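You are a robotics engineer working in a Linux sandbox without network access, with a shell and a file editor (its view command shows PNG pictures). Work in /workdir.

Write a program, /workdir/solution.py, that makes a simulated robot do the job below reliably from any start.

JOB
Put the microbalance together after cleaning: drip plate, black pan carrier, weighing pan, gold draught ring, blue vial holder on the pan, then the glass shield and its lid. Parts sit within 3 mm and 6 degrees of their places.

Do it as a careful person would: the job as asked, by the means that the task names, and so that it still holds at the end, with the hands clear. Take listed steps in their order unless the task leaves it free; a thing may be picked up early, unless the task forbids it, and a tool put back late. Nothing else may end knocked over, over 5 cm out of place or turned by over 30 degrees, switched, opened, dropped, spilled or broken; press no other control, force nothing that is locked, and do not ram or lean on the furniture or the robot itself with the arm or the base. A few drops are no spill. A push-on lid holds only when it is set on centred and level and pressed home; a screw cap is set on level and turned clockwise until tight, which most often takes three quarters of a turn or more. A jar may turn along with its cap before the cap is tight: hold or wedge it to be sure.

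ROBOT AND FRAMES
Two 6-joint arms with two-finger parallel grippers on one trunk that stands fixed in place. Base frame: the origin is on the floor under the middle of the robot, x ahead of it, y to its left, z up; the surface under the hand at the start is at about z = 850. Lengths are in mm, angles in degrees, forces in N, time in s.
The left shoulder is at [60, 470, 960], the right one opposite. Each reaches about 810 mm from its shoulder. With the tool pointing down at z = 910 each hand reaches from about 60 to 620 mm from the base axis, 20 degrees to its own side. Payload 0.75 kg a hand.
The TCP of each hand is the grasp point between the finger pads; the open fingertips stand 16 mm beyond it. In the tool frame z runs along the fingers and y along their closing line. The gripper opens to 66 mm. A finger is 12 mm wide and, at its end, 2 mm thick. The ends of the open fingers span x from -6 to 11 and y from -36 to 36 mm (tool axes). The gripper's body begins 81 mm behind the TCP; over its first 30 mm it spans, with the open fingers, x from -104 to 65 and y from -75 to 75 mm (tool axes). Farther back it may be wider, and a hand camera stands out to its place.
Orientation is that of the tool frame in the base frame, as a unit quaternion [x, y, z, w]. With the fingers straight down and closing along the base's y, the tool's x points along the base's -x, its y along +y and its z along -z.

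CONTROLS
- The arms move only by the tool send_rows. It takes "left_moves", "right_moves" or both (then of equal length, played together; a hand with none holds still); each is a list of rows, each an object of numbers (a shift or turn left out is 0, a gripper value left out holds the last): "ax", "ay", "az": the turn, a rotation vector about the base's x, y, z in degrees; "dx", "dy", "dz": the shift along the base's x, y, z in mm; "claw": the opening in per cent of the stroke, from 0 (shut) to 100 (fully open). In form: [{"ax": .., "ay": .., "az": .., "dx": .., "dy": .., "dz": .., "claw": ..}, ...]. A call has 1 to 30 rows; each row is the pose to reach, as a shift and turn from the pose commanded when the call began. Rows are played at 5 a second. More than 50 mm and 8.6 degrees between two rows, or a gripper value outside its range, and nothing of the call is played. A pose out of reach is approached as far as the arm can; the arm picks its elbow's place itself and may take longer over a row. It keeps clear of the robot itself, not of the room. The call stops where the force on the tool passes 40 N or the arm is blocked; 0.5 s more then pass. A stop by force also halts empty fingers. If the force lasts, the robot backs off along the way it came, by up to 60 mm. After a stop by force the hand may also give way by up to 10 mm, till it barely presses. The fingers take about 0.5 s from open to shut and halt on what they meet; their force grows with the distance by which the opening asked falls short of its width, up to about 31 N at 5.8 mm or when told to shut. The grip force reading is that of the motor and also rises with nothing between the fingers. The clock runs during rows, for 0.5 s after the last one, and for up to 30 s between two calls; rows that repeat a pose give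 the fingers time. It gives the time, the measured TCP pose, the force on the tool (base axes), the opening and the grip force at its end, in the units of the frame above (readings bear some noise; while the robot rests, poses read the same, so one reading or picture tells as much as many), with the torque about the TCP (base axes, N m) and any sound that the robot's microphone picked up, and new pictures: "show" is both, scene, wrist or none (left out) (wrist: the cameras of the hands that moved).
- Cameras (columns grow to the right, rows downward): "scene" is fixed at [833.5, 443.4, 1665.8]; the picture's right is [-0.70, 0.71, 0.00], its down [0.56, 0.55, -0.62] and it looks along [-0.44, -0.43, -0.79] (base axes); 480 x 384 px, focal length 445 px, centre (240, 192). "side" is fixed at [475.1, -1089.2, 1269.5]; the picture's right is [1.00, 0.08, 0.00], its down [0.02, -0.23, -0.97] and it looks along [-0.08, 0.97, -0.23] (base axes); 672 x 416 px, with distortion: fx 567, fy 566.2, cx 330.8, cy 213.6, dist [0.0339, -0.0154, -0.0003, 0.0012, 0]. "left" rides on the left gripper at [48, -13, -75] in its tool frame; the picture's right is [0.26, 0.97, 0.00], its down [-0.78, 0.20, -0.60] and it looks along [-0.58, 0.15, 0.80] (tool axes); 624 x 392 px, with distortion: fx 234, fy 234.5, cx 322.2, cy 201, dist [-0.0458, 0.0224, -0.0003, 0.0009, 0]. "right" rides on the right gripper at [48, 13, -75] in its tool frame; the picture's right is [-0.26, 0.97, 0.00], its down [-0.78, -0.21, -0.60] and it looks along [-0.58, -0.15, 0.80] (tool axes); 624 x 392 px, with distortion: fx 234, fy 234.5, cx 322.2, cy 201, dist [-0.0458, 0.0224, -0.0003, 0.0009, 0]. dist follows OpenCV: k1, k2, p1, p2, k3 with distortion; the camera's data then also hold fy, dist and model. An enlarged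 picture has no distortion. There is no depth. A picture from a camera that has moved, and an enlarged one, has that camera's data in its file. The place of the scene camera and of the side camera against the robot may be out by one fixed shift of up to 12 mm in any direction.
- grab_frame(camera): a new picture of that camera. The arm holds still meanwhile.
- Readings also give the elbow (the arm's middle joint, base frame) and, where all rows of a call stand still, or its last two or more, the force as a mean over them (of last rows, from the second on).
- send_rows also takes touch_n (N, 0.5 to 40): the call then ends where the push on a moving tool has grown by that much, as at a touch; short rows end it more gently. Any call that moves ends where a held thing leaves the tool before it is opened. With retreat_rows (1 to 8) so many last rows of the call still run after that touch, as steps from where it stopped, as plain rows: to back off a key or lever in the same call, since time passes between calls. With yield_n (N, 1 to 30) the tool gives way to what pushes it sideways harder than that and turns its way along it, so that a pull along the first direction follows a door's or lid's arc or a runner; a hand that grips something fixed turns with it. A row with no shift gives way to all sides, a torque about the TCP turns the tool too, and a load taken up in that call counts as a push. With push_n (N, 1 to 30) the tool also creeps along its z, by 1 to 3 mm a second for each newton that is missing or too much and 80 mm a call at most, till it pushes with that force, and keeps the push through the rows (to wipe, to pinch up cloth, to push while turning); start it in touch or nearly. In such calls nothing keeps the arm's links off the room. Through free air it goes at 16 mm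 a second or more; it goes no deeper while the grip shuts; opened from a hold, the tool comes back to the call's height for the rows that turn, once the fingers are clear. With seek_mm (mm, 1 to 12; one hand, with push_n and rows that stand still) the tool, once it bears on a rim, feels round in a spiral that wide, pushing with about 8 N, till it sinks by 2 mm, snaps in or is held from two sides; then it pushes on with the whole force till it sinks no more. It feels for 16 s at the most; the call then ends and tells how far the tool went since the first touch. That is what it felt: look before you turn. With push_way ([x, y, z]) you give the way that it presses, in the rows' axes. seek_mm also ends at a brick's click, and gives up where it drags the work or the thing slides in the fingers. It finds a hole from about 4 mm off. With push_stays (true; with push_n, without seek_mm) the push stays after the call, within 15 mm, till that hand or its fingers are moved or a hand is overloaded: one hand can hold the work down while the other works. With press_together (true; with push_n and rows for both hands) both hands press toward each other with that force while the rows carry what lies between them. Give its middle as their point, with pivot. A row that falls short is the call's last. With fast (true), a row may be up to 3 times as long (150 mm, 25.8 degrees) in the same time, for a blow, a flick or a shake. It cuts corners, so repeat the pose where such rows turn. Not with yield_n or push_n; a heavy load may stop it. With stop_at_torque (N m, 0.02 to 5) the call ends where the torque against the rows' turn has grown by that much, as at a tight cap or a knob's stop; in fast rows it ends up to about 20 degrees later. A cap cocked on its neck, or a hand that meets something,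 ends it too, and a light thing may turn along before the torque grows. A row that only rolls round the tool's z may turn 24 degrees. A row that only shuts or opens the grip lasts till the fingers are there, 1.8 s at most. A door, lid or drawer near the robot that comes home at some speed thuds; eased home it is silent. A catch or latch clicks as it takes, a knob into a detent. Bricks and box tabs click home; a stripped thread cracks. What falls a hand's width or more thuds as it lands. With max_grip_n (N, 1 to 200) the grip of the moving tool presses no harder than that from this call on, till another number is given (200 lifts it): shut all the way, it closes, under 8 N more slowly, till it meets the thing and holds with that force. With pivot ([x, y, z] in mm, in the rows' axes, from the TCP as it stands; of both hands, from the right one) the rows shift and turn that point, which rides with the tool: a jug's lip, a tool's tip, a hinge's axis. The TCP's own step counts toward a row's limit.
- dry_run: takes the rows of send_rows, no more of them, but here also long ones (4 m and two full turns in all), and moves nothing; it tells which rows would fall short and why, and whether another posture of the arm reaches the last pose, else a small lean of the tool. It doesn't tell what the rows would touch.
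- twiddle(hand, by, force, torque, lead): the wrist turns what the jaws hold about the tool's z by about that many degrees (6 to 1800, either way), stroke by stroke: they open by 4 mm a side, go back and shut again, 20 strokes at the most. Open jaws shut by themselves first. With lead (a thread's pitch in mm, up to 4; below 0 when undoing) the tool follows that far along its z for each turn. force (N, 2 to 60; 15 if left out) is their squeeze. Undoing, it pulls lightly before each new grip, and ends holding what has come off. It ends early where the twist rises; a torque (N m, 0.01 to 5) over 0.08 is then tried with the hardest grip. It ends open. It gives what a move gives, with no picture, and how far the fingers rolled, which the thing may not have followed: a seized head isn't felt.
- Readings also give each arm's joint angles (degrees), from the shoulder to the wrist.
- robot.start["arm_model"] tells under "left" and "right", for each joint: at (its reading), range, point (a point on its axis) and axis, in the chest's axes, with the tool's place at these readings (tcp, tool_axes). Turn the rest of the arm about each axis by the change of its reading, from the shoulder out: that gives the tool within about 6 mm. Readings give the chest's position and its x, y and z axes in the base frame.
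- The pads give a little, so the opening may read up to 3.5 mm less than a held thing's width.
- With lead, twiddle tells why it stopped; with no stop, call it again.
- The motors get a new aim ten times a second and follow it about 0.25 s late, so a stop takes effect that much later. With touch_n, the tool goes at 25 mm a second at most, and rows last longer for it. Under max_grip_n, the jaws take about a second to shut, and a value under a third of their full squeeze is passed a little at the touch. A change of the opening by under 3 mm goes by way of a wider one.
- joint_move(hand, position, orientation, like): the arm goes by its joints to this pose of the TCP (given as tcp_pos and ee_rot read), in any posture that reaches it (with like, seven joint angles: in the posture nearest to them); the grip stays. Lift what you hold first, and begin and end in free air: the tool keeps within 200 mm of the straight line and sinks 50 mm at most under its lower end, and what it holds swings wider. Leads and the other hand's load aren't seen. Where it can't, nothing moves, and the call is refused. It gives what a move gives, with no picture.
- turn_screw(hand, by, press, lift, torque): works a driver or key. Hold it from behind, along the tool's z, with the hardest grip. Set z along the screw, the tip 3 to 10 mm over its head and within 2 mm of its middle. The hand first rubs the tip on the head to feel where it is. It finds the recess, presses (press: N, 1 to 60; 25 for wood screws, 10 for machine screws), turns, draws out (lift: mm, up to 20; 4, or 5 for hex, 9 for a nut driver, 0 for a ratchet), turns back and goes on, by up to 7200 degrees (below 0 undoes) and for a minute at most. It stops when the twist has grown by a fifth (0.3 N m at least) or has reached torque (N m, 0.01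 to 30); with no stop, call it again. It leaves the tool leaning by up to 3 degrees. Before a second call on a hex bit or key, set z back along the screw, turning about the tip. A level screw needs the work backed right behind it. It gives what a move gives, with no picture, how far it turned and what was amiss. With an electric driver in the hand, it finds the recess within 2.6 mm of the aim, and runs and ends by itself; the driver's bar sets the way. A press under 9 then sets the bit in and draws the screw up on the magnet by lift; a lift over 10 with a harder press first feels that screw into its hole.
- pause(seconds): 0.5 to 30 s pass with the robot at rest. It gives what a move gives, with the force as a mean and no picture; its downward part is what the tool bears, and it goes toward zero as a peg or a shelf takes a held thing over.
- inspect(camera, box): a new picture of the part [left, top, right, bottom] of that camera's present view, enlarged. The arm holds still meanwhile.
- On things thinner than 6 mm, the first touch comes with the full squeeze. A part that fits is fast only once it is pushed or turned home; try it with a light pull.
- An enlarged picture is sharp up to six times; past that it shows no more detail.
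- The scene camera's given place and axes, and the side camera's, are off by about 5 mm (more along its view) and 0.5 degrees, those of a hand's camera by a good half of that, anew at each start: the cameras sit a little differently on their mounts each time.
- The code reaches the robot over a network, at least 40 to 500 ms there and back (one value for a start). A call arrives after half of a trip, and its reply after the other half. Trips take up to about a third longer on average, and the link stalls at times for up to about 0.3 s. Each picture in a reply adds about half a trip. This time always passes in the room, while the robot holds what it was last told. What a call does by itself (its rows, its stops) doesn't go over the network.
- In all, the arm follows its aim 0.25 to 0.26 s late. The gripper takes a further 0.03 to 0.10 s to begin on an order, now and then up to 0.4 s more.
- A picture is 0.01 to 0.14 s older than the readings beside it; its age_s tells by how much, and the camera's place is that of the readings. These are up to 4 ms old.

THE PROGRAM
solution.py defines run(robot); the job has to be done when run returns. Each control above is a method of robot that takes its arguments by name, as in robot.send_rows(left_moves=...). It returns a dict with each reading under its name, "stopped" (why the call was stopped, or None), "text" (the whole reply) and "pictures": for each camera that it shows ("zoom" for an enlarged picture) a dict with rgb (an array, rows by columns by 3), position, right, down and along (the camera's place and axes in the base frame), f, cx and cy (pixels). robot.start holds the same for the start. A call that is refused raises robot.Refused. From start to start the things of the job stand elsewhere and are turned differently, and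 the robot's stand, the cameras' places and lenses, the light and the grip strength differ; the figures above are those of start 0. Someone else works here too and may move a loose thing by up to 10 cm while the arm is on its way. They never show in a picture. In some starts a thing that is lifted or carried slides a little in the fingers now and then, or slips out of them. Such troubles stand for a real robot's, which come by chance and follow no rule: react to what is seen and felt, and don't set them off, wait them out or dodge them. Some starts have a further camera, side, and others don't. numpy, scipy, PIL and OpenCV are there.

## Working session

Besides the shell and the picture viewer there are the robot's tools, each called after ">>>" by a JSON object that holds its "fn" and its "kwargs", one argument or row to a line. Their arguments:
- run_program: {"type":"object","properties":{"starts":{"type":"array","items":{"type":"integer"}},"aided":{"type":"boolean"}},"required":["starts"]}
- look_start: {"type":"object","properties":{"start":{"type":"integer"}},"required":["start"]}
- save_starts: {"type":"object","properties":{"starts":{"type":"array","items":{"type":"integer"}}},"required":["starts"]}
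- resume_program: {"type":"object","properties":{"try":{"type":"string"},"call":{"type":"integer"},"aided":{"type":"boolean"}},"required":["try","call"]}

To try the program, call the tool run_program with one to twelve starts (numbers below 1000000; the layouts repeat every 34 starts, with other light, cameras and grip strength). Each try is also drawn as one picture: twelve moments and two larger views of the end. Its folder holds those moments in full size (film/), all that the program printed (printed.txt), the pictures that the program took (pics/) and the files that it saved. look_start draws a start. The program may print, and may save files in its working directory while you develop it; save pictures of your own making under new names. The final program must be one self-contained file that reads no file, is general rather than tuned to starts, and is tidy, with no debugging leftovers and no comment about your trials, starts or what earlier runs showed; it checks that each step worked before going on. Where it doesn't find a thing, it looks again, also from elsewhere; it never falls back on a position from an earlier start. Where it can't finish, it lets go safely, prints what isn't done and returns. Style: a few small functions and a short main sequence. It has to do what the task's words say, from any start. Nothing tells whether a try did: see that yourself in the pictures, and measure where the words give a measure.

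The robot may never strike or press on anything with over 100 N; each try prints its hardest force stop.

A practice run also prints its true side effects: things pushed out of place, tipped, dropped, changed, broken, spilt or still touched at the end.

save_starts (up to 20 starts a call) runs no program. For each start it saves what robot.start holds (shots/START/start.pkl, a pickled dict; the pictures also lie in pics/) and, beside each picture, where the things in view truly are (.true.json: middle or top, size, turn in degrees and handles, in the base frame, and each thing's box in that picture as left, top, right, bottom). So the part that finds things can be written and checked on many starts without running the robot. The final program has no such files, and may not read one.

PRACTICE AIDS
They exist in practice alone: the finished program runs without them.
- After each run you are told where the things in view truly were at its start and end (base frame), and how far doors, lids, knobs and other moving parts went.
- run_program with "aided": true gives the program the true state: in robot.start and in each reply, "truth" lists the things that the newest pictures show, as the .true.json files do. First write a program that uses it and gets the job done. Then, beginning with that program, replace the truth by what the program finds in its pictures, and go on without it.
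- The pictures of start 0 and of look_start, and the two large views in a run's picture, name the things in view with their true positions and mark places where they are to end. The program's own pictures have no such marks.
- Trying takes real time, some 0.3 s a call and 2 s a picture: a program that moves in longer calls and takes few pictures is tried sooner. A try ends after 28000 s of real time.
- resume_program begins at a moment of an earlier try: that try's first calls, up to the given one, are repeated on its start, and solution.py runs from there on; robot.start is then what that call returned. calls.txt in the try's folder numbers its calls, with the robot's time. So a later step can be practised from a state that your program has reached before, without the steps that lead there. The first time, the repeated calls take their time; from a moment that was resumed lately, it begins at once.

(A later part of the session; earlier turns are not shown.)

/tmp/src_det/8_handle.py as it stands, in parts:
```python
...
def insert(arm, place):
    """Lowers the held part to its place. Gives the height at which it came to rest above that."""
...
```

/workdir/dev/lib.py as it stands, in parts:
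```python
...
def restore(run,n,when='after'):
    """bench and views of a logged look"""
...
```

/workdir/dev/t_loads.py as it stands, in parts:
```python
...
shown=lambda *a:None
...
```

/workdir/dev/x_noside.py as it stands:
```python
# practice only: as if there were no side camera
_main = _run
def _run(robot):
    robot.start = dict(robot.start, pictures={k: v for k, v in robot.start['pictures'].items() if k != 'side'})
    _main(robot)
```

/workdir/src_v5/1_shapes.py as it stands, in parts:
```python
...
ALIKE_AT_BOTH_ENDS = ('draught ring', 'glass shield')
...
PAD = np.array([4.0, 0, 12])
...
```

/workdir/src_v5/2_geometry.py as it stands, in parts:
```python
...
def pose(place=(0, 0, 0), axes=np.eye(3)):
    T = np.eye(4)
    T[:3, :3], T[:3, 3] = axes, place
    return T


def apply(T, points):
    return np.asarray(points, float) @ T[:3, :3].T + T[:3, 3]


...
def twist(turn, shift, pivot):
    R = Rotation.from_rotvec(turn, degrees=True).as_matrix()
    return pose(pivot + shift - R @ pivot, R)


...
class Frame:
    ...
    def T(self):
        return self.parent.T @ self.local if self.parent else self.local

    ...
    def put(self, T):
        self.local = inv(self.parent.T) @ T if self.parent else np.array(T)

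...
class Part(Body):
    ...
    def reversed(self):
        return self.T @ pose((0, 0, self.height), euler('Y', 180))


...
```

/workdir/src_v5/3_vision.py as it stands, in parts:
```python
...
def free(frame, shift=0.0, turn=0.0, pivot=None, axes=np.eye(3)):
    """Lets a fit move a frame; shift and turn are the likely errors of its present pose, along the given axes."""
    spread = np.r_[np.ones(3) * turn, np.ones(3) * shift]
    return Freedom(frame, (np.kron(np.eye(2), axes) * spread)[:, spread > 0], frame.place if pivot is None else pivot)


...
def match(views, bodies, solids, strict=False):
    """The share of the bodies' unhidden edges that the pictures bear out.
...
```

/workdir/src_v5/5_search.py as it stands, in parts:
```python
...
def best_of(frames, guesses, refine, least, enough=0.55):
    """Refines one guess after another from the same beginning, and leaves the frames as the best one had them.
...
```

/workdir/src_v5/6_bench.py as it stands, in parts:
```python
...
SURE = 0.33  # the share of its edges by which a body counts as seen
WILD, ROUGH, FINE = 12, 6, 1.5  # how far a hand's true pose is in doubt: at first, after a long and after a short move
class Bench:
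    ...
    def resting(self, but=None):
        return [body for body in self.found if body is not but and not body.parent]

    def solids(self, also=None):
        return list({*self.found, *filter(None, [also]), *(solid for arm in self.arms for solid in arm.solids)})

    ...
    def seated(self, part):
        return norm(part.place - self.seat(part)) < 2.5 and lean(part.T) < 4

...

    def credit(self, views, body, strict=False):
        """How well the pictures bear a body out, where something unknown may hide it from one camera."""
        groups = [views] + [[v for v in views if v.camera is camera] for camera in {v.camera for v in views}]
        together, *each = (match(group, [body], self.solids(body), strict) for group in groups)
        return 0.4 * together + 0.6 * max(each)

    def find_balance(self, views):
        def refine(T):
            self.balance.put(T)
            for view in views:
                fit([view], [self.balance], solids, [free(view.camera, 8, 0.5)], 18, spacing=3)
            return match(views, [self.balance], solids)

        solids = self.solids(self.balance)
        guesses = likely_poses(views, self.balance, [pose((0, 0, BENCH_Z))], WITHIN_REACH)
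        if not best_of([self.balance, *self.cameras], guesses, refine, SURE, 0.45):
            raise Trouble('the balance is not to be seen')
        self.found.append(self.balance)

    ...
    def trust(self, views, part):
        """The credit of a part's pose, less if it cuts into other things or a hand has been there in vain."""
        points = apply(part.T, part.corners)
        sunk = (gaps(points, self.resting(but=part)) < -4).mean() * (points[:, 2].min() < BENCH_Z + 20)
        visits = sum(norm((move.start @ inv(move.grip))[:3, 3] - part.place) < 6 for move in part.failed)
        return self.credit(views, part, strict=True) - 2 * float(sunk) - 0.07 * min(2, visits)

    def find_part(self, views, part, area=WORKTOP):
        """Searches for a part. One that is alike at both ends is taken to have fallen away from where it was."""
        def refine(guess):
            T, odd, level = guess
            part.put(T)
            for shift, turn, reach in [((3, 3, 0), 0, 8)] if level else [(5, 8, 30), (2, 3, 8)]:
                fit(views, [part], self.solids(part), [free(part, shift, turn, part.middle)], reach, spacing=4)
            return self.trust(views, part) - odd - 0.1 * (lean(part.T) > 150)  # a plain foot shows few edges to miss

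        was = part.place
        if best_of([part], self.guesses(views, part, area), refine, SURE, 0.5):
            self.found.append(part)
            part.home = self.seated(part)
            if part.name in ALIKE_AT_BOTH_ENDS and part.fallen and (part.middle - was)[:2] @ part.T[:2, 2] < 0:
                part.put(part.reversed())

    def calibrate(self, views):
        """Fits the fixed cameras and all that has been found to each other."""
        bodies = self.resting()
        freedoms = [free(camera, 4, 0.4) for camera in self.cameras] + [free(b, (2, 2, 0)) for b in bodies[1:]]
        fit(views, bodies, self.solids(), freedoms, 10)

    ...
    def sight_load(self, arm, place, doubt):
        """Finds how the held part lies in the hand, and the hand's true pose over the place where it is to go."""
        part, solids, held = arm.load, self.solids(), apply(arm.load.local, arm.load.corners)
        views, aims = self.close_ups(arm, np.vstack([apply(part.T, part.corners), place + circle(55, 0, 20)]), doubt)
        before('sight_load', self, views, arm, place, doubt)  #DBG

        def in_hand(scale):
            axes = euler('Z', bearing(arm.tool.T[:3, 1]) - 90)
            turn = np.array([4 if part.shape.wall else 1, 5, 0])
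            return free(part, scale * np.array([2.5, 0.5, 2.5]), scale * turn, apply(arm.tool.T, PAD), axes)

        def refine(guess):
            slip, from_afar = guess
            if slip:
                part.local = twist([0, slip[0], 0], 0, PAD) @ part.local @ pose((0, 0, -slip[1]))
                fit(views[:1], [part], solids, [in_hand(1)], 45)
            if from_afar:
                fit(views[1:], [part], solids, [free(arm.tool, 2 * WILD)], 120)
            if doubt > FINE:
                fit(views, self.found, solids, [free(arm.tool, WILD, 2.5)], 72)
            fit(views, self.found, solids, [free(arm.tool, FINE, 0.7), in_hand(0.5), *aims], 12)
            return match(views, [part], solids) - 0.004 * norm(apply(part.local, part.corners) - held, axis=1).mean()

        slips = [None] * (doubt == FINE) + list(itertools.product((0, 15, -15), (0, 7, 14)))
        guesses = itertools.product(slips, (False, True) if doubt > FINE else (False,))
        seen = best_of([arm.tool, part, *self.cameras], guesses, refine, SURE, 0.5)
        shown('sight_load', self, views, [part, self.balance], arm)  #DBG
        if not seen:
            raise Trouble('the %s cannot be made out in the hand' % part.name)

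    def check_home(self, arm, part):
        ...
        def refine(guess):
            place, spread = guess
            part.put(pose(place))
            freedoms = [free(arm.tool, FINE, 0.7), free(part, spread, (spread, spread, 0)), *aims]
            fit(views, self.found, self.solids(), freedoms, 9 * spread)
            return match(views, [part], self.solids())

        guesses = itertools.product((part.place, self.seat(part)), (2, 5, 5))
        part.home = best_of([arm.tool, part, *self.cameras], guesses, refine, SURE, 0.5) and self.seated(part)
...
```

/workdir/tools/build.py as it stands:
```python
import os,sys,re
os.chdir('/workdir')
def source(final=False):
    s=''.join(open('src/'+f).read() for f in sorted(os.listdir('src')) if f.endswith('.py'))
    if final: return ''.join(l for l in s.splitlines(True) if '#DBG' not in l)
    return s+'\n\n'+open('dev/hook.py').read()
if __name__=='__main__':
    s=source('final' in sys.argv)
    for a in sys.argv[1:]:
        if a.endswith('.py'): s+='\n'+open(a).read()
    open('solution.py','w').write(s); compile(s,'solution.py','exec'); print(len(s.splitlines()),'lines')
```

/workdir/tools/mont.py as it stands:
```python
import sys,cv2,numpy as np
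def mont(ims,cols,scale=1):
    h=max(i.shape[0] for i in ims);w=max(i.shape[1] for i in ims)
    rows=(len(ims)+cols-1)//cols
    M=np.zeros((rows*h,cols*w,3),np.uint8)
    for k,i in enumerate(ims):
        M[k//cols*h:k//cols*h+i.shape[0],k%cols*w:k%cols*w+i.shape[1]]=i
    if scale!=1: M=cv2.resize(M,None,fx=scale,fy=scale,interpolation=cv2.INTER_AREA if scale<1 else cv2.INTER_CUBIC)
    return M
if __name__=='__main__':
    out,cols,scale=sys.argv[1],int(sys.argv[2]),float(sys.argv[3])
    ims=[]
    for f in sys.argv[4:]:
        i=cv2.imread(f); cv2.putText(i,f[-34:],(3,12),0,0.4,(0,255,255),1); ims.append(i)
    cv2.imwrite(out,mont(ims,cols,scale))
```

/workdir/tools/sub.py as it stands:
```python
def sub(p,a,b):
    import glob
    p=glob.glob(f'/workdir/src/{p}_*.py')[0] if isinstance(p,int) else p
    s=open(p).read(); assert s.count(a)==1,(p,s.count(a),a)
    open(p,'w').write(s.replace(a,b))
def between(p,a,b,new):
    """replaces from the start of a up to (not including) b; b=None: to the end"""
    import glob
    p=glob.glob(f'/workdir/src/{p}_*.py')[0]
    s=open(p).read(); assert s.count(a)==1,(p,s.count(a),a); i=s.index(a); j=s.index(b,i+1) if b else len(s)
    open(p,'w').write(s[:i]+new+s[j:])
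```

View /workdir/view/a.png

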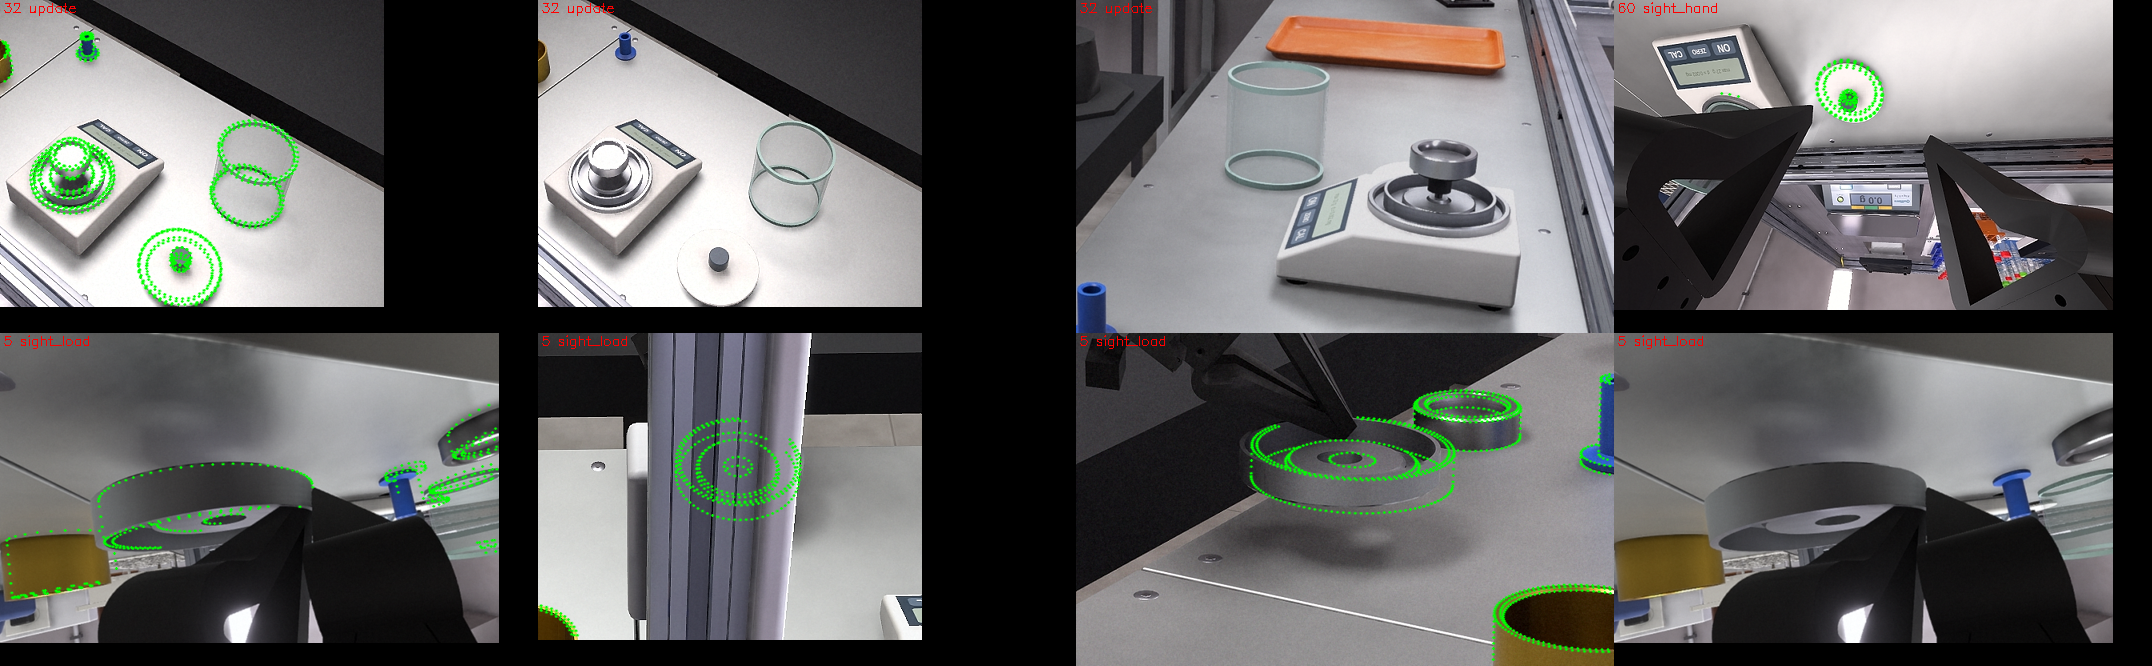

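```bash
cd /workdir; python - <<'EOF'
import sys; sys.path.insert(0,'/workdir/tools')
from sub import *
between(6,"    def credit(","    def find_balance(",'''    def credit(self, views, body, strict=False, also=()):
        """How well the pictures bear a body out, where something unknown may hide it from one of their cameras."""
        groups = [views] + [[v for v in views if v.camera is camera] for camera in {v.camera for v in views}]
        together, *each = (match([*group, *also], [body], self.solids(body), strict) for group in groups)
        return 0.4 * together + 0.6 * max(each)

''')
sub(6,'''            return match(views, [part], solids) - 0.004 * norm(apply(part.local, part.corners) - held, axis=1).mean()
''','''            slid = norm(apply(part.local, part.corners) - held, axis=1).mean()
            return self.credit(views[1:], part, also=views[:1]) - 0.004 * slid
''')
sub(6,"guesses, refine, SURE, 0.5)\n        shown('sight_load'","guesses, refine, SURE, 0.53)\n        shown('sight_load'")
sub(6,'''            return match(views, [part], self.solids())

        guesses = itertools.product((part.place''','''            return self.credit(views[1:], part, also=views[:1])

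        guesses = itertools.product((part.place''')
between(6,"        was = part.place\n","    def calibrate(",'''        was = part.place
        found = best_of([part], self.guesses(views, part, area), refine, SURE, 0.5)
        if found or not part.failed and self.trust(views, part) > SURE - 0.1:  # faint, but still where it was
            self.found.append(part)
            part.home = self.seated(part)
            if part.name in ALIKE_AT_BOTH_ENDS and part.fallen and (part.middle - was)[:2] @ part.T[:2, 2] < 0:
                part.put(part.reversed())

''')
EOF
export OMP_NUM_THREADS=1 OPENBLAS_NUM_THREADS=1; python dev/t_look.py 6 018_start125/5 018_start125/9 016_start0/49 016_start22/43 017_start63/48 017_start63/52 016_start26/42 013_start25/31 & python dev/t_look.py 1.5 018_start125/10 017_start44/32 017_start44/45 017_start44/51 013_start25/32 018_start119/21; wait;  for k in 0 1; do python dev/t_loads.py $k/2 018 > /tmp/tl$k.log 2>&1 & done; wait; cat /tmp/tl0.log /tmp/tl1.log
```

```text
018_start125/10 | d1.5 0.51x10 moved 1 err 2.5 4s
017_start44/32 | d1.5 0.64x1 moved 0 err 0.8 0s
017_start44/45 | d1.5 0.53x1 moved 0 err 1.1 0s
017_start44/51 | d1.5 0.47x10 moved 2 err 2.7 5s
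013_start25/32 | d1.5 0.53x2 moved 4 err 2.3 2s
018_start119/21 | d1.5 0.59x1 moved 0 err 2.0 1s
018_start125/5 | d6 0.42x18 moved 8 err 2.2 42s
018_start125/9 | d6 0.48x18 moved 5 err 2.4 27s
016_start0/49 | d6 0.50x18 moved 20 err 17.9 13s
016_start22/43 | d6 0.54x1 moved 18 err 0.6 1s
017_start63/48 | d6 0.41x18 moved 7 err 1.1 13s
017_start63/52 | d6 0.39x18 moved 7 err 1.7 14s
016_start26/42 | d6 0.57x1 moved 13 err 0.3 2s
013_start25/31 | d6 0.67x5 moved 5 err 1.0 13s
142 [[0.29, 0.54, 0.82, 1.6], [0.29, 0.54, 0.82, 1.6], [0.52, 0.64, 0.74, 0.78], [1.0, 1.0, 1.0, 18.0], [0.43, 0.83, 2.85, 43.09]]
018_start125 5 drip plate 6  old 6.5 new 2.2 sc 0.42 x18
141 [[0.22, 0.56, 0.92, 1.8], [0.22, 0.56, 0.9, 1.8], [0.52, 0.64, 0.74, 0.78], [1.0, 1.0, 1.0, 18.0], [0.48, 0.9, 2.94, 34.25]]
```

```bash
cd /workdir; cat > /tmp/a.py <<'EOF'
exec(open('/workdir/dev/lib.py').read())
import io
shown=lambda *a:None
run,n=sys.argv[1].split('/')
b,V,st=restore(run,int(n),'before'); args=st['before']['args']; arm=[x for x in b.arms if x.side==args[0]][0]; p=arm.load
tb=st['truth']['microbalance']['centre']; true=st['truth'][p.name]['centre']-np.array([tb[0]+28,tb[1],850])
b.close_ups=lambda *a:(V,[free(c,turn=0.02) for c in b.cameras])
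_fit=fit
def fit(views,bodies,solids,fr,reach,**k):
    r=_fit(views,bodies,solids,fr,reach,**k); print('  r%d e%.1f'%(reach,norm(p.middle-b.balance.place-true)),end=''); return r
def trace(*a): print(a[1:],[round(match([v],[p],b.solids()),2) for v in V],round(match(V[:1],b.resting(),b.solids()),2))
for i in range(2): b,V,st=restore(run,int(n),'before'); b.sight_load(arm,args[-1],args[1]); print()
EOF
python /tmp/a.py 016_start0/49 | grep -v "14, \|-15, "
```

```text
  r45 e35.9  r72 e23.9  r12 e23.9(0, 0, False, np.float64(0.48)) [0.47, 0.64, 0.03] 0.43
  r45 e36.0  r120 e24.8  r72 e17.9  r12 e17.9(0, 0, True, np.float64(0.5)) [0.48, 0.65, 0.04] 0.45
  r45 e37.6  r72 e24.2  r12 e24.2(0, 7, False, np.float64(0.41)) [0.32, 0.63, 0.04] 0.54
  r45 e37.6  r120 e14.6  r72 e1.0  r12 e1.0(0, 7, True, np.float64(0.49)) [0.31, 0.6, 0.61] 0.44
  r45 e36.6  r72 e25.0  r12 e23.9(15, 0, False, np.float64(0.3)) [0.31, 0.38, 0.04] 0.58
  r45 e36.6  r120 e31.8  r72 e31.5  r12 e31.3(15, 0, True, np.float64(0.28)) [0.3, 0.36, 0.04] 0.33
  r45 e40.1  r72 e34.6  r12 e34.6(15, 7, False, np.float64(0.07)) [0.16, 0.08, 0.06] 0.58
  r45 e40.0  r120 e33.1  r72 e32.1  r12 e32.1(15, 7, True, np.float64(0.14)) [0.15, 0.24, 0.06] 0.55

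  r45 e36.0  r72 e24.1  r12 e24.2(0, 0, False, np.float64(0.48)) [0.48, 0.63, 0.04] 0.5
  r45 e36.1  r120 e31.1  r72 e24.2  r12 e24.2(0, 0, True, np.float64(0.48)) [0.48, 0.63, 0.04] 0.5
  r45 e37.6  r72 e24.2  r12 e24.2(0, 7, False, np.float64(0.41)) [0.32, 0.62, 0.04] 0.49
  r45 e37.6  r120 e24.5  r72 e6.1  r12 e6.1(0, 7, True, np.float64(0.29)) [0.32, 0.36, 0.11] 0.67
  r45 e36.6  r72 e32.0  r12 e31.9(15, 0, False, np.float64(0.27)) [0.3, 0.34, 0.05] 0.33
  r45 e36.6  r120 e31.8  r72 e31.5  r12 e31.3(15, 0, True, np.float64(0.27)) [0.3, 0.34, 0.04] 0.33
  r45 e40.0  r72 e30.8  r12 e30.9(15, 7, False, np.float64(0.07)) [0.16, 0.09, 0.06] 0.64
  r45 e40.0  r120 e33.1  r72 e32.9  r12 e32.9(15, 7, True, np.float64(0.14)) [0.15, 0.23, 0.06] 0.55
```

```bash
cd /workdir; sed -i 's/\[free(arm.tool, 2 \* WILD)\], 120)/[free(arm.tool, 2 * WILD)], 170)/' src/6_bench.py; time python /tmp/a.py 016_start0/49 | grep -v "14, \|-15, "; python dev/t_look.py 6 018_start125/5 018_start125/9  017_start63/48 017_start63/52 018_start128/34 018_start134/12
```

```text
  r45 e35.9  r72 e23.9  r12 e23.9(0, 0, False, np.float64(0.48)) [0.47, 0.64, 0.03] 0.43
  r45 e36.0  r170 e1.7  r72 e1.0  r12 e1.0(0, 0, True, np.float64(0.57)) [0.48, 0.6, 0.61] 0.64

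  r45 e36.0  r72 e23.0  r12 e23.0(0, 0, False, np.float64(0.48)) [0.48, 0.64, 0.03] 0.55
  r45 e36.1  r170 e31.3  r72 e19.9  r12 e19.8(0, 0, True, np.float64(0.5)) [0.49, 0.66, 0.03] 0.48
  r45 e37.6  r72 e24.2  r12 e24.1(0, 7, False, np.float64(0.41)) [0.32, 0.62, 0.04] 0.49
  r45 e37.6  r170 e31.1  r72 e17.5  r12 e17.5(0, 7, True, np.float64(0.41)) [0.31, 0.64, 0.03] 0.45
  r45 e36.6  r72 e31.8  r12 e31.6(15, 0, False, np.float64(0.26)) [0.3, 0.32, 0.04] 0.0
  r45 e36.6  r170 e31.8  r72 e23.9  r12 e23.7(15, 0, True, np.float64(0.29)) [0.3, 0.38, 0.04] 0.54
  r45 e40.0  r72 e35.5  r12 e35.6(15, 7, False, np.float64(0.07)) [0.16, 0.09, 0.04] 0.51
  r45 e40.0  r170 e37.3  r72 e37.2  r12 e37.4(15, 7, True, np.float64(0.11)) [0.16, 0.18, 0.05] 0.35

018_start125/5 | d6 0.42x18 moved 8 err 2.2 45s
018_start125/9 | d6 0.48x18 moved 5 err 2.4 41s
017_start63/48 | d6 0.41x18 moved 7 err 1.1 20s
017_start63/52 | d6 0.39x18 moved 7 err 1.7 22s
018_start128/34 | d6 0.46x18 moved 10 err 0.7 54s
018_start134/12 | d6 0.56x1 moved 12 err 0.5 2s
real	0m12.258s
user	0m17.673s
sys	0m0.248s
```

```bash
cd /workdir; python - <<'EOF'
import sys; sys.path.insert(0,'/workdir/tools')
from sub import *
between(6,"        def refine(guess):\n            slip, from_afar","        shown('sight_load'",'''        def refine(guess):
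            slip, stray = guess
            if slip:
                part.local = twist([0, slip[0], 0], 0, PAD) @ part.local @ pose((0, 0, -slip[1]))
                fit(views[:1], [part], solids, [in_hand(1)], 45)
            if stray:
                fit(views[1:], [part], solids, [free(arm.tool, 2 * WILD)], stray)
            if doubt > FINE:
                fit(views, self.found, solids, [free(arm.tool, WILD, 2.5)], 72)
            fit(views, self.found, solids, [free(arm.tool, FINE, 0.7), in_hand(0.5), *aims], 12)
            slid = norm(apply(part.local, part.corners) - held, axis=1).mean()
            return self.credit(views[1:], part, also=views[:1]) - 0.004 * slid

        # A guess: how the part has tipped and slid in the fingers, and by how many pixels the hand may have strayed.
        slips = [(slip, 0) for slip in itertools.product((0, 15, -15), (0, 7, 14))]
        guesses = [(None, 0), *slips] if doubt == FINE else slips + [((0, 0), stray) for stray in (120, 150, 180)]
        seen = best_of([arm.tool, part, *self.cameras], guesses, refine, SURE, 0.53)
''')
EOF
export OMP_NUM_THREADS=1 OPENBLAS_NUM_THREADS=1; python dev/t_look.py 6,6 016_start0/49 016_start22/43 018_start128/34 & python dev/t_look.py 6 018_start125/5 017_start63/48 013_start25/31; wait; python tools/build.py dev/x_noside.py
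```

```text
016_start0/49 | d6 0.50x12 moved 20 err 17.9 7s | d6 0.57x12 moved 35 err 1.0 8s
016_start22/43 | d6 0.54x1 moved 18 err 0.6 1s | d6 0.54x1 moved 18 err 0.6 1s
018_start125/5 | d6 0.42x12 moved 8 err 2.1 21s
017_start63/48 | d6 0.41x12 moved 7 err 1.1 8s
013_start25/31 | d6 0.67x3 moved 5 err 1.0 6s
018_start128/34 | d6 0.46x12 moved 10 err 0.7 25s | d6 0.46x12 moved 10 err 0.7 25s
1274 lines
```

>>> {"fn": "run_program", "kwargs": {
  "starts": [44,46,63,137,140,143,146,149,152,155],
  "aided": true
}}

```text
start 44: the program ran to its end; ended at 778 s after 325 calls; force stops 0; side effects: none; picture: runs/019_start44/film.png
truly, at the start (base frame, mm): drip plate middle [557.0, -224.0, 857.0], turned -174.0 degrees; pan carrier middle [500.0, -115.0, 862.0], turned -170.0 degrees; weighing pan middle [335.0, -15.0, 857.0], turned 57.0 degrees; draught ring middle [422.0, -201.0, 873.0], turned 140.0 degrees; vial holder middle [393.0, -119.0, 870.0], turned 12.0 degrees; glass shield middle [372.0, 244.0, 900.0], turned 72.0 degrees; shield lid middle [542.0, 138.0, 866.0], turned 174.0 degrees; microbalance middle [505.0, -10.0, 893.0], turned -90.0 degrees; cell light button middle [608.0, -210.0, 1140.0], slid to -0.0 (shut 0.0, open 2.0)
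truly, at the end (base frame, mm): drip plate middle [533.0, -10.0, 909.0], turned -154.0 degrees; pan carrier middle [533.0, -10.0, 930.0], turned 129.0 degrees; weighing pan middle [533.0, -10.0, 944.0], turned 72.0 degrees; draught ring middle [532.0, -11.0, 928.0], turned -175.0 degrees; vial holder middle [533.0, -10.0, 965.0], turned 42.0 degrees; glass shield middle [533.0, -10.0, 952.0], turned 52.0 degrees; shield lid middle [533.0, -11.0, 1011.0], turned 174.0 degrees
truly, parts that move: cell light button slides from 0 (shut) to 2 (open) mm: -0 at the start, -0 to -0 on the way, -0 at the end; top drawer slides from 0 (shut) to 475 (open) mm: 0 at the start, 0 to 0 on the way, 0 at the end; tare key slides from 0 (shut) to 2 (open) mm: -0 at the start, -0 to -0 on the way, -0 at the end; scale power key slides from 0 (shut) to 2 (open) mm: -0 at the start, -0 to -0 on the way, -0 at the end; vortex mixer key slides from 0 (shut) to 2 (open) mm: -0 at the start, -0 to -0 on the way, -0 at the end; vortex cup slides from 0 (shut) to 3 (open) mm: -0 at the start, -0 to -0 on the way, -0 at the end; second drawer slides from 0 (shut) to 475 (open) mm: 0 at the start, 0 to 0 on the way, 0 at the end
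stopped in row 12 (left hand): the held thing left the tool; the commanded pose is now the measured one
The balance is put together.
calls 325 pics 115 real 1306 cpu 130

start 46: the program ran to its end; ended at 553 s after 274 calls; force stops 0; side effects: none; picture: runs/019_start46/film.png
truly, at the start (base frame, mm): drip plate middle [526.0, -6.0, 857.0], turned -98.0 degrees; pan carrier middle [297.0, 174.0, 862.0], turned -164.0 degrees; weighing pan middle [417.0, 48.0, 857.0], turned 123.0 degrees; draught ring middle [366.0, -87.0, 873.0], turned -31.0 degrees; vial holder middle [242.0, 86.0, 870.0], turned -5.0 degrees; glass shield middle [333.0, 482.0, 900.0], turned -141.0 degrees; shield lid middle [479.0, 379.0, 866.0], turned -4.0 degrees; cell light button middle [558.0, -10.0, 1140.0], slid to -0.0 (shut 0.0, open 2.0); microbalance middle [455.0, 190.0, 893.0], turned -90.0 degrees; top drawer middle [419.0, -275.0, 736.0], slid to 0.0 (shut 0.0, open 475.0); tube cap middle [715.0, -63.0, 967.0], turned -140.0 degrees; tube cap middle [715.0, -125.0, 967.0], turned -118.0 degrees
truly, at the end (base frame, mm): drip plate middle [483.0, 190.0, 909.0], turned -80.0 degrees; pan carrier middle [483.0, 190.0, 930.0], turned -150.0 degrees; weighing pan middle [483.0, 190.0, 944.0], turned 153.0 degrees; draught ring middle [483.0, 190.0, 928.0], turned 2.0 degrees; vial holder middle [483.0, 190.0, 965.0], turned 26.0 degrees; glass shield middle [482.0, 190.0, 952.0], turned 175.0 degrees; shield lid middle [483.0, 190.0, 1011.0], turned -18.0 degrees; top drawer middle [419.0, -275.0, 736.0], slid to 0.0 (shut 0.0, open 475.0); vortex mixer key middle [659.0, -385.0, 876.0], slid to -0.0 (shut 0.0, open 2.0)
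truly, parts that move: cell light button slides from 0 (shut) to 2 (open) mm: -0 at the start, -0 to -0 on the way, -0 at the end; top drawer slides from 0 (shut) to 475 (open) mm: 0 at the start, 0 to 0 on the way, 0 at the end; vortex mixer key slides from 0 (shut) to 2 (open) mm: -0 at the start, -0 to -0 on the way, -0 at the end; tare key slides from 0 (shut) to 2 (open) mm: -0 at the start, -0 to -0 on the way, -0 at the end; scale power key slides from 0 (shut) to 2 (open) mm: -0 at the start, -0 to -0 on the way, -0 at the end; second drawer slides from 0 (shut) to 475 (open) mm: 0 at the start, 0 to 0 on the way, 0 at the end
The balance is put together.
calls 274 pics 104 real 944 cpu 99

start 63: the program ran to its end; ended at 766 s after 357 calls; force stops 0; side effects: none; picture: runs/019_start63/film.png
truly, at the start (base frame, mm): drip plate middle [557.0, -113.0, 857.0], turned 88.0 degrees; pan carrier middle [378.0, -51.0, 862.0], turned -122.0 degrees; weighing pan middle [352.0, 148.0, 857.0], turned -168.0 degrees; draught ring middle [440.0, -183.0, 873.0], turned -117.0 degrees; vial holder middle [308.0, -93.0, 870.0], turned 147.0 degrees; glass shield middle [378.0, 263.0, 900.0], turned -106.0 degrees; shield lid middle [523.0, 256.0, 866.0], turned 81.0 degrees; microbalance middle [505.0, 90.0, 893.0], turned -90.0 degrees; cell light button middle [608.0, -110.0, 1140.0], slid to -0.0 (shut 0.0, open 2.0)
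truly, at the end (base frame, mm): drip plate middle [533.0, 89.0, 909.0], turned 131.0 degrees; pan carrier middle [533.0, 90.0, 930.0], turned -106.0 degrees; weighing pan middle [533.0, 91.0, 944.0], turned 148.0 degrees; draught ring middle [533.0, 90.0, 928.0], turned -72.0 degrees; vial holder middle [532.0, 91.0, 965.0], turned 160.0 degrees; glass shield middle [533.0, 90.0, 952.0], turned -111.0 degrees; shield lid middle [533.0, 90.0, 1011.0], turned 52.0 degrees; top drawer middle [469.0, -375.0, 736.0], slid to 0.0 (shut 0.0, open 475.0)
truly, parts that move: cell light button slides from 0 (shut) to 2 (open) mm: -0 at the start, -0 to -0 on the way, -0 at the end; top drawer slides from 0 (shut) to 475 (open) mm: 0 at the start, 0 to 0 on the way, 0 at the end; tare key slides from 0 (shut) to 2 (open) mm: -0 at the start, -0 to -0 on the way, -0 at the end; scale power key slides from 0 (shut) to 2 (open) mm: -0 at the start, -0 to -0 on the way, -0 at the end; second drawer slides from 0 (shut) to 475 (open) mm: 0 at the start, 0 to 0 on the way, 0 at the end
The balance is put together.
calls 357 pics 133 real 1299 cpu 191

start 137: the program ran to its end; ended at 575 s after 306 calls; force stops 0; side effects: none; picture: runs/019_start137/film.png
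truly, at the start (base frame, mm): drip plate middle [435.0, -129.0, 857.0], turned 79.0 degrees; pan carrier middle [255.0, 350.0, 862.0], turned -29.0 degrees; weighing pan middle [376.0, -14.0, 857.0], turned -69.0 degrees; draught ring middle [481.0, 17.0, 873.0], turned 167.0 degrees; vial holder middle [296.0, 41.0, 870.0], turned -16.0 degrees; glass shield middle [287.0, 248.0, 900.0], turned 78.0 degrees; shield lid middle [509.0, 317.0, 866.0], turned 106.0 degrees; cell light button middle [558.0, -60.0, 1140.0], slid to -0.0 (shut 0.0, open 2.0); microbalance middle [455.0, 140.0, 893.0], turned -90.0 degrees; top drawer middle [419.0, -325.0, 736.0], slid to 0.0 (shut 0.0, open 475.0)
truly, at the end (base frame, mm): drip plate middle [483.0, 140.0, 909.0], turned 140.0 degrees; pan carrier middle [483.0, 140.0, 930.0], turned -46.0 degrees; weighing pan middle [484.0, 140.0, 944.0], turned -56.0 degrees; draught ring middle [483.0, 140.0, 928.0], turned 137.0 degrees; vial holder middle [484.0, 141.0, 965.0], turned -3.0 degrees; glass shield middle [483.0, 141.0, 952.0], turned 93.0 degrees; shield lid middle [483.0, 140.0, 1011.0], turned 74.0 degrees; vortex mixer key middle [659.0, -435.0, 876.0], slid to -0.0 (shut 0.0, open 2.0); microbalance middle [455.0, 140.0, 893.0], turned -90.0 degrees
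truly, parts that move: cell light button slides from 0 (shut) to 2 (open) mm: -0 at the start, -0 to -0 on the way, -0 at the end; top drawer slides from 0 (shut) to 475 (open) mm: 0 at the start, 0 to 0 on the way, 0 at the end; vortex cup slides from 0 (shut) to 3 (open) mm: -0 at the start, -0 to -0 on the way, -0 at the end; second drawer slides from 0 (shut) to 475 (open) mm: 0 at the start, 0 to 0 on the way, 0 at the end; tare key slides from 0 (shut) to 2 (open) mm: -0 at the start, -0 to -0 on the way, -0 at the end; scale power key slides from 0 (shut) to 2 (open) mm: -0 at the start, -0 to -0 on the way, -0 at the end; vortex mixer key slides from 0 (shut) to 2 (open) mm: -0 at the start, -0 to -0 on the way, -0 at the end
no hand can get at the shield lid
no hand can get at the shield lid
The balance is put together.
calls 306 pics 112 real 1022 cpu 131

start 140: the program ran to its end; ended at 565 s after 296 calls; force stops 0; side effects: none; picture: runs/019_start140/film.png
truly, at the start (base frame, mm): drip plate middle [554.0, -104.0, 857.0], turned -87.0 degrees; pan carrier middle [367.0, 40.0, 862.0], turned 137.0 degrees; weighing pan middle [287.0, 195.0, 857.0], turned -133.0 degrees; draught ring middle [367.0, -78.0, 873.0], turned -16.0 degrees; vial holder middle [329.0, -157.0, 870.0], turned 149.0 degrees; glass shield middle [395.0, 200.0, 900.0], turned -175.0 degrees; shield lid middle [540.0, 304.0, 866.0], turned -152.0 degrees; microbalance middle [505.0, 40.0, 893.0], turned -90.0 degrees; cell light button middle [608.0, -160.0, 1140.0], slid to -0.0 (shut 0.0, open 2.0)
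truly, at the end (base frame, mm): drip plate middle [533.0, 40.0, 909.0], turned -55.0 degrees; pan carrier middle [533.0, 40.0, 930.0], turned 122.0 degrees; weighing pan middle [534.0, 40.0, 944.0], turned -163.0 degrees; draught ring middle [534.0, 40.0, 928.0], turned -1.0 degrees; vial holder middle [534.0, 40.0, 965.0], turned 179.0 degrees; glass shield middle [534.0, 40.0, 952.0], turned -148.0 degrees; shield lid middle [533.0, 40.0, 1011.0], turned 146.0 degrees; top drawer middle [469.0, -425.0, 736.0], slid to 0.0 (shut 0.0, open 475.0); cell light button middle [608.0, -160.0, 1140.0], slid to -0.0 (shut 0.0, open 2.0)
truly, parts that move: cell light button slides from 0 (shut) to 2 (open) mm: -0 at the start, -0 to -0 on the way, -0 at the end; top drawer slides from 0 (shut) to 475 (open) mm: 0 at the start, 0 to 0 on the way, 0 at the end; tare key slides from 0 (shut) to 2 (open) mm: -0 at the start, -0 to -0 on the way, -0 at the end; scale power key slides from 0 (shut) to 2 (open) mm: -0 at the start, -0 to -0 on the way, -0 at the end; second drawer slides from 0 (shut) to 475 (open) mm: 0 at the start, 0 to 0 on the way, 0 at the end
the weighing pan is not where it was
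the weighing pan is not where it was
The balance is put together.
calls 296 pics 115 real 1041 cpu 146

start 143: the program ran to its end; ended at 551 s after 284 calls; force stops 0; side effects: none; picture: runs/019_start143/film.png
truly, at the start (base frame, mm): drip plate middle [551.0, -111.0, 857.0], turned -158.0 degrees; pan carrier middle [370.0, 138.0, 862.0], turned -43.0 degrees; weighing pan middle [380.0, -186.0, 857.0], turned 86.0 degrees; draught ring middle [398.0, -97.0, 873.0], turned -85.0 degrees; vial holder middle [339.0, -7.0, 870.0], turned -1.0 degrees; glass shield middle [409.0, 249.0, 900.0], turned 81.0 degrees; shield lid middle [554.0, 226.0, 866.0], turned 149.0 degrees; cell light button middle [608.0, -160.0, 1140.0], slid to -0.0 (shut 0.0, open 2.0); microbalance middle [505.0, 40.0, 893.0], turned -90.0 degrees
truly, at the end (base frame, mm): drip plate middle [532.0, 40.0, 909.0], turned -111.0 degrees; pan carrier middle [533.0, 40.0, 930.0], turned -73.0 degrees; weighing pan middle [533.0, 40.0, 944.0], turned 56.0 degrees; draught ring middle [533.0, 40.0, 928.0], turned -69.0 degrees; vial holder middle [533.0, 39.0, 965.0], turned 15.0 degrees; glass shield middle [533.0, 41.0, 952.0], turned 104.0 degrees; shield lid middle [533.0, 40.0, 1011.0], turned 104.0 degrees; top drawer middle [469.0, -425.0, 736.0], slid to 0.0 (shut 0.0, open 475.0); cell light button middle [608.0, -160.0, 1140.0], slid to -0.0 (shut 0.0, open 2.0)
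truly, parts that move: cell light button slides from 0 (shut) to 2 (open) mm: -0 at the start, -0 to -0 on the way, -0 at the end; top drawer slides from 0 (shut) to 475 (open) mm: 0 at the start, 0 to 0 on the way, 0 at the end; tare key slides from 0 (shut) to 2 (open) mm: -0 at the start, -0 to -0 on the way, -0 at the end; second drawer slides from 0 (shut) to 475 (open) mm: 0 at the start, 0 to 0 on the way, 0 at the end; scale power key slides from 0 (shut) to 2 (open) mm: -0 at the start, -0 to -0 on the way, -0 at the end
The balance is put together.
calls 284 pics 105 real 913 cpu 85

start 146: the program ran to its end; ended at 557 s after 279 calls; force stops 0; side effects: none; picture: runs/019_start146/film.png
truly, at the start (base frame, mm): drip plate middle [557.0, -224.0, 857.0], turned -174.0 degrees; pan carrier middle [500.0, -115.0, 862.0], turned -170.0 degrees; weighing pan middle [335.0, -15.0, 857.0], turned 57.0 degrees; draught ring middle [422.0, -201.0, 873.0], turned 140.0 degrees; vial holder middle [393.0, -119.0, 870.0], turned 12.0 degrees; glass shield middle [371.0, 244.0, 900.0], turned 72.0 degrees; shield lid middle [542.0, 138.0, 866.0], turned 174.0 degrees; cell light button middle [608.0, -210.0, 1140.0], slid to -0.0 (shut 0.0, open 2.0); microbalance middle [505.0, -10.0, 893.0], turned -90.0 degrees
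truly, at the end (base frame, mm): drip plate middle [534.0, -10.0, 909.0], turned 171.0 degrees; pan carrier middle [533.0, -10.0, 930.0], turned 129.0 degrees; weighing pan middle [533.0, -9.0, 944.0], turned 72.0 degrees; draught ring middle [533.0, -10.0, 928.0], turned -175.0 degrees; vial holder middle [534.0, -10.0, 965.0], turned 42.0 degrees; glass shield middle [534.0, -11.0, 952.0], turned 35.0 degrees; shield lid middle [534.0, -11.0, 1011.0], turned 130.0 degrees; top drawer middle [469.0, -475.0, 736.0], slid to 0.0 (shut 0.0, open 475.0); cell light button middle [608.0, -210.0, 1140.0], slid to -0.0 (shut 0.0, open 2.0)
truly, parts that move: cell light button slides from 0 (shut) to 2 (open) mm: -0 at the start, -0 to -0 on the way, -0 at the end; top drawer slides from 0 (shut) to 475 (open) mm: 0 at the start, 0 to 0 on the way, 0 at the end; tare key slides from 0 (shut) to 2 (open) mm: -0 at the start, -0 to -0 on the way, -0 at the end; scale power key slides from 0 (shut) to 2 (open) mm: -0 at the start, -0 to -0 on the way, -0 at the end; second drawer slides from 0 (shut) to 475 (open) mm: 0 at the start, 0 to 0 on the way, 0 at the end
The balance is put together.
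calls 279 pics 105 real 1059 cpu 152

start 149: the program ran to its end; ended at 1068 s after 430 calls; force stops 0; side effects: none; picture: runs/019_start149/film.png
truly, at the start (base frame, mm): drip plate middle [515.0, -154.0, 857.0], turned 18.0 degrees; pan carrier middle [399.0, -177.0, 862.0], turned -92.0 degrees; weighing pan middle [258.0, -150.0, 857.0], turned 101.0 degrees; draught ring middle [408.0, -87.0, 873.0], turned -73.0 degrees; vial holder middle [263.0, 199.0, 870.0], turned -68.0 degrees; glass shield middle [273.0, 2.0, 900.0], turned 73.0 degrees; shield lid middle [437.0, 235.0, 866.0], turned -143.0 degrees; microbalance middle [455.0, 40.0, 893.0], turned -90.0 degrees
truly, at the end (base frame, mm): drip plate middle [483.0, 39.0, 909.0], turned 18.0 degrees; pan carrier middle [483.0, 40.0, 930.0], turned -72.0 degrees; weighing pan middle [484.0, 40.0, 944.0], turned 100.0 degrees; draught ring middle [484.0, 39.0, 928.0], turned -87.0 degrees; vial holder middle [483.0, 40.0, 965.0], turned -37.0 degrees; glass shield middle [483.0, 39.0, 952.0], turned 87.0 degrees; shield lid middle [483.0, 40.0, 1011.0], turned -128.0 degrees; vortex mixer key middle [659.0, -535.0, 876.0], slid to -0.0 (shut 0.0, open 2.0)
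truly, parts that move: top drawer slides from 0 (shut) to 475 (open) mm: 0 at the start, 0 to 0 on the way, 0 at the end; cell light button slides from 0 (shut) to 2 (open) mm: -0 at the start, -0 to -0 on the way, -0 at the end; tare key slides from 0 (shut) to 2 (open) mm: -0 at the start, -0 to -0 on the way, -0 at the end; scale power key slides from 0 (shut) to 2 (open) mm: -0 at the start, -0 to -0 on the way, -0 at the end; vortex mixer key slides from 0 (shut) to 2 (open) mm: -0 at the start, -0 to -0 on the way, -0 at the end; vortex cup slides from 0 (shut) to 3 (open) mm: -0 at the start, -0 to -0 on the way, -0 at the end; second drawer slides from 0 (shut) to 475 (open) mm: 0 at the start, 0 to 0 on the way, 0 at the end
the pan carrier is not where it was
the pan carrier is not where it was
the pan carrier is not where it was
the pan carrier is not where it was
the pan carrier is not where it was
the pan carrier is not where it was
the pan carrier is not where it was
the pan carrier is not where it was
the pan carrier is not where it was
the pan carrier is not where it was
the pan carrier is not where it was
the pan carrier is not where it was
the pan carrier is not where it was
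The balance is put together.
calls 430 pics 186 real 1613 cpu 210

start 152: the program ran to its end; ended at 2068 s after 896 calls; force stops 0; side effects: none; picture: runs/019_start152/film.png
truly, at the start (base frame, mm): drip plate middle [560.0, -28.0, 857.0], turned 48.0 degrees; pan carrier middle [418.0, 236.0, 862.0], turned -100.0 degrees; weighing pan middle [398.0, 112.0, 857.0], turned -3.0 degrees; draught ring middle [444.0, -19.0, 873.0], turned -173.0 degrees; vial holder middle [316.0, -62.0, 870.0], turned 28.0 degrees; glass shield middle [394.0, 368.0, 900.0], turned 97.0 degrees; shield lid middle [538.0, 313.0, 866.0], turned 36.0 degrees; microbalance middle [555.0, 140.0, 893.0], turned -90.0 degrees; cell light button middle [658.0, -60.0, 1140.0], slid to -0.0 (shut 0.0, open 2.0)
truly, at the end (base frame, mm): drip plate middle [371.0, -3.0, 857.0], turned 56.0 degrees; pan carrier middle [418.0, 236.0, 862.0], turned -100.0 degrees; weighing pan middle [398.0, 112.0, 857.0], turned -3.0 degrees; draught ring middle [448.0, -20.0, 873.0], turned -173.0 degrees; vial holder middle [316.0, -62.0, 870.0], turned 28.0 degrees; glass shield middle [394.0, 368.0, 900.0], turned 97.0 degrees; shield lid middle [538.0, 313.0, 866.0], turned 36.0 degrees; top drawer middle [519.0, -325.0, 736.0], slid to 0.0 (shut 0.0, open 475.0)
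truly, parts that move: cell light button slides from 0 (shut) to 2 (open) mm: -0 at the start, -0 to -0 on the way, -0 at the end; top drawer slides from 0 (shut) to 475 (open) mm: 0 at the start, 0 to 0 on the way, 0 at the end; tare key slides from 0 (shut) to 2 (open) mm: -0 at the start, -0 to -0 on the way, -0 at the end; scale power key slides from 0 (shut) to 2 (open) mm: -0 at the start, -0 to -0 on the way, -0 at the end; second drawer slides from 0 (shut) to 475 (open) mm: 0 at the start, 0 to 0 on the way, 0 at the end
the left hand does not come to its goal
the left hand does not come to its goal
the drip plate cannot be made out in the hand
the drip plate does not go home
the left hand does not come to its goal
the drip plate does not go home
the left hand does not come to its goal
the left hand does not come to its goal
stopped in row 10 (left hand): the held thing left the tool; the commanded pose is now the measured one
stopped in row 10 (left hand): the held thing left the tool; the commanded pose is now the measured one
the drip plate cannot be made out in the hand
stopped in row 15 (left hand): the held thing left the tool; the commanded pose is now the measured one
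the left hand does not come to its goal
the drip plate cannot be made out in the hand
the left hand does not come to its goal
Not in place: drip plate, pan carrier, weighing pan, draught ring, vial holder, glass shield, shield lid
calls 896 pics 223 real 3023 cpu 365

start 155: the program ran to its end; ended at 759 s after 312 calls; force stops 0; side effects: none; picture: runs/019_start155/film.png
truly, at the start (base frame, mm): drip plate middle [542.0, -30.0, 857.0], turned 97.0 degrees; pan carrier middle [487.0, 314.0, 862.0], turned -65.0 degrees; weighing pan middle [287.0, 214.0, 857.0], turned -145.0 degrees; draught ring middle [331.0, 33.0, 873.0], turned -62.0 degrees; vial holder middle [369.0, 158.0, 870.0], turned 43.0 degrees; glass shield middle [360.0, 356.0, 900.0], turned -123.0 degrees; shield lid middle [514.0, 446.0, 866.0], turned 124.0 degrees; microbalance middle [505.0, 190.0, 893.0], turned -90.0 degrees
truly, at the end (base frame, mm): drip plate middle [533.0, 190.0, 909.0], turned 128.0 degrees; pan carrier middle [533.0, 190.0, 930.0], turned -41.0 degrees; weighing pan middle [533.0, 189.0, 944.0], turned -100.0 degrees; draught ring middle [532.0, 190.0, 928.0], turned -31.0 degrees; vial holder middle [532.0, 189.0, 965.0], turned 75.0 degrees; glass shield middle [532.0, 189.0, 952.0], turned -128.0 degrees; shield lid middle [533.0, 189.0, 1011.0], turned 95.0 degrees; microbalance middle [505.0, 190.0, 893.0], turned -90.0 degrees; top drawer middle [469.0, -275.0, 736.0], slid to 0.0 (shut 0.0, open 475.0)
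truly, parts that move: top drawer slides from 0 (shut) to 475 (open) mm: 0 at the start, 0 to 0 on the way, 0 at the end; cell light button slides from 0 (shut) to 2 (open) mm: -0 at the start, -0 to -0 on the way, -0 at the end; tare key slides from 0 (shut) to 2 (open) mm: -0 at the start, -0 to -0 on the way, -0 at the end; scale power key slides from 0 (shut) to 2 (open) mm: -0 at the start, -0 to -0 on the way, -0 at the end; second drawer slides from 0 (shut) to 475 (open) mm: 0 at the start, 0 to 0 on the way, 0 at the end; vortex mixer key slides from 0 (shut) to 2 (open) mm: -0 at the start, -0 to -0 on the way, -0 at the end
the glass shield is not where it was
The balance is put together.
calls 312 pics 117 real 1378 cpu 296
```

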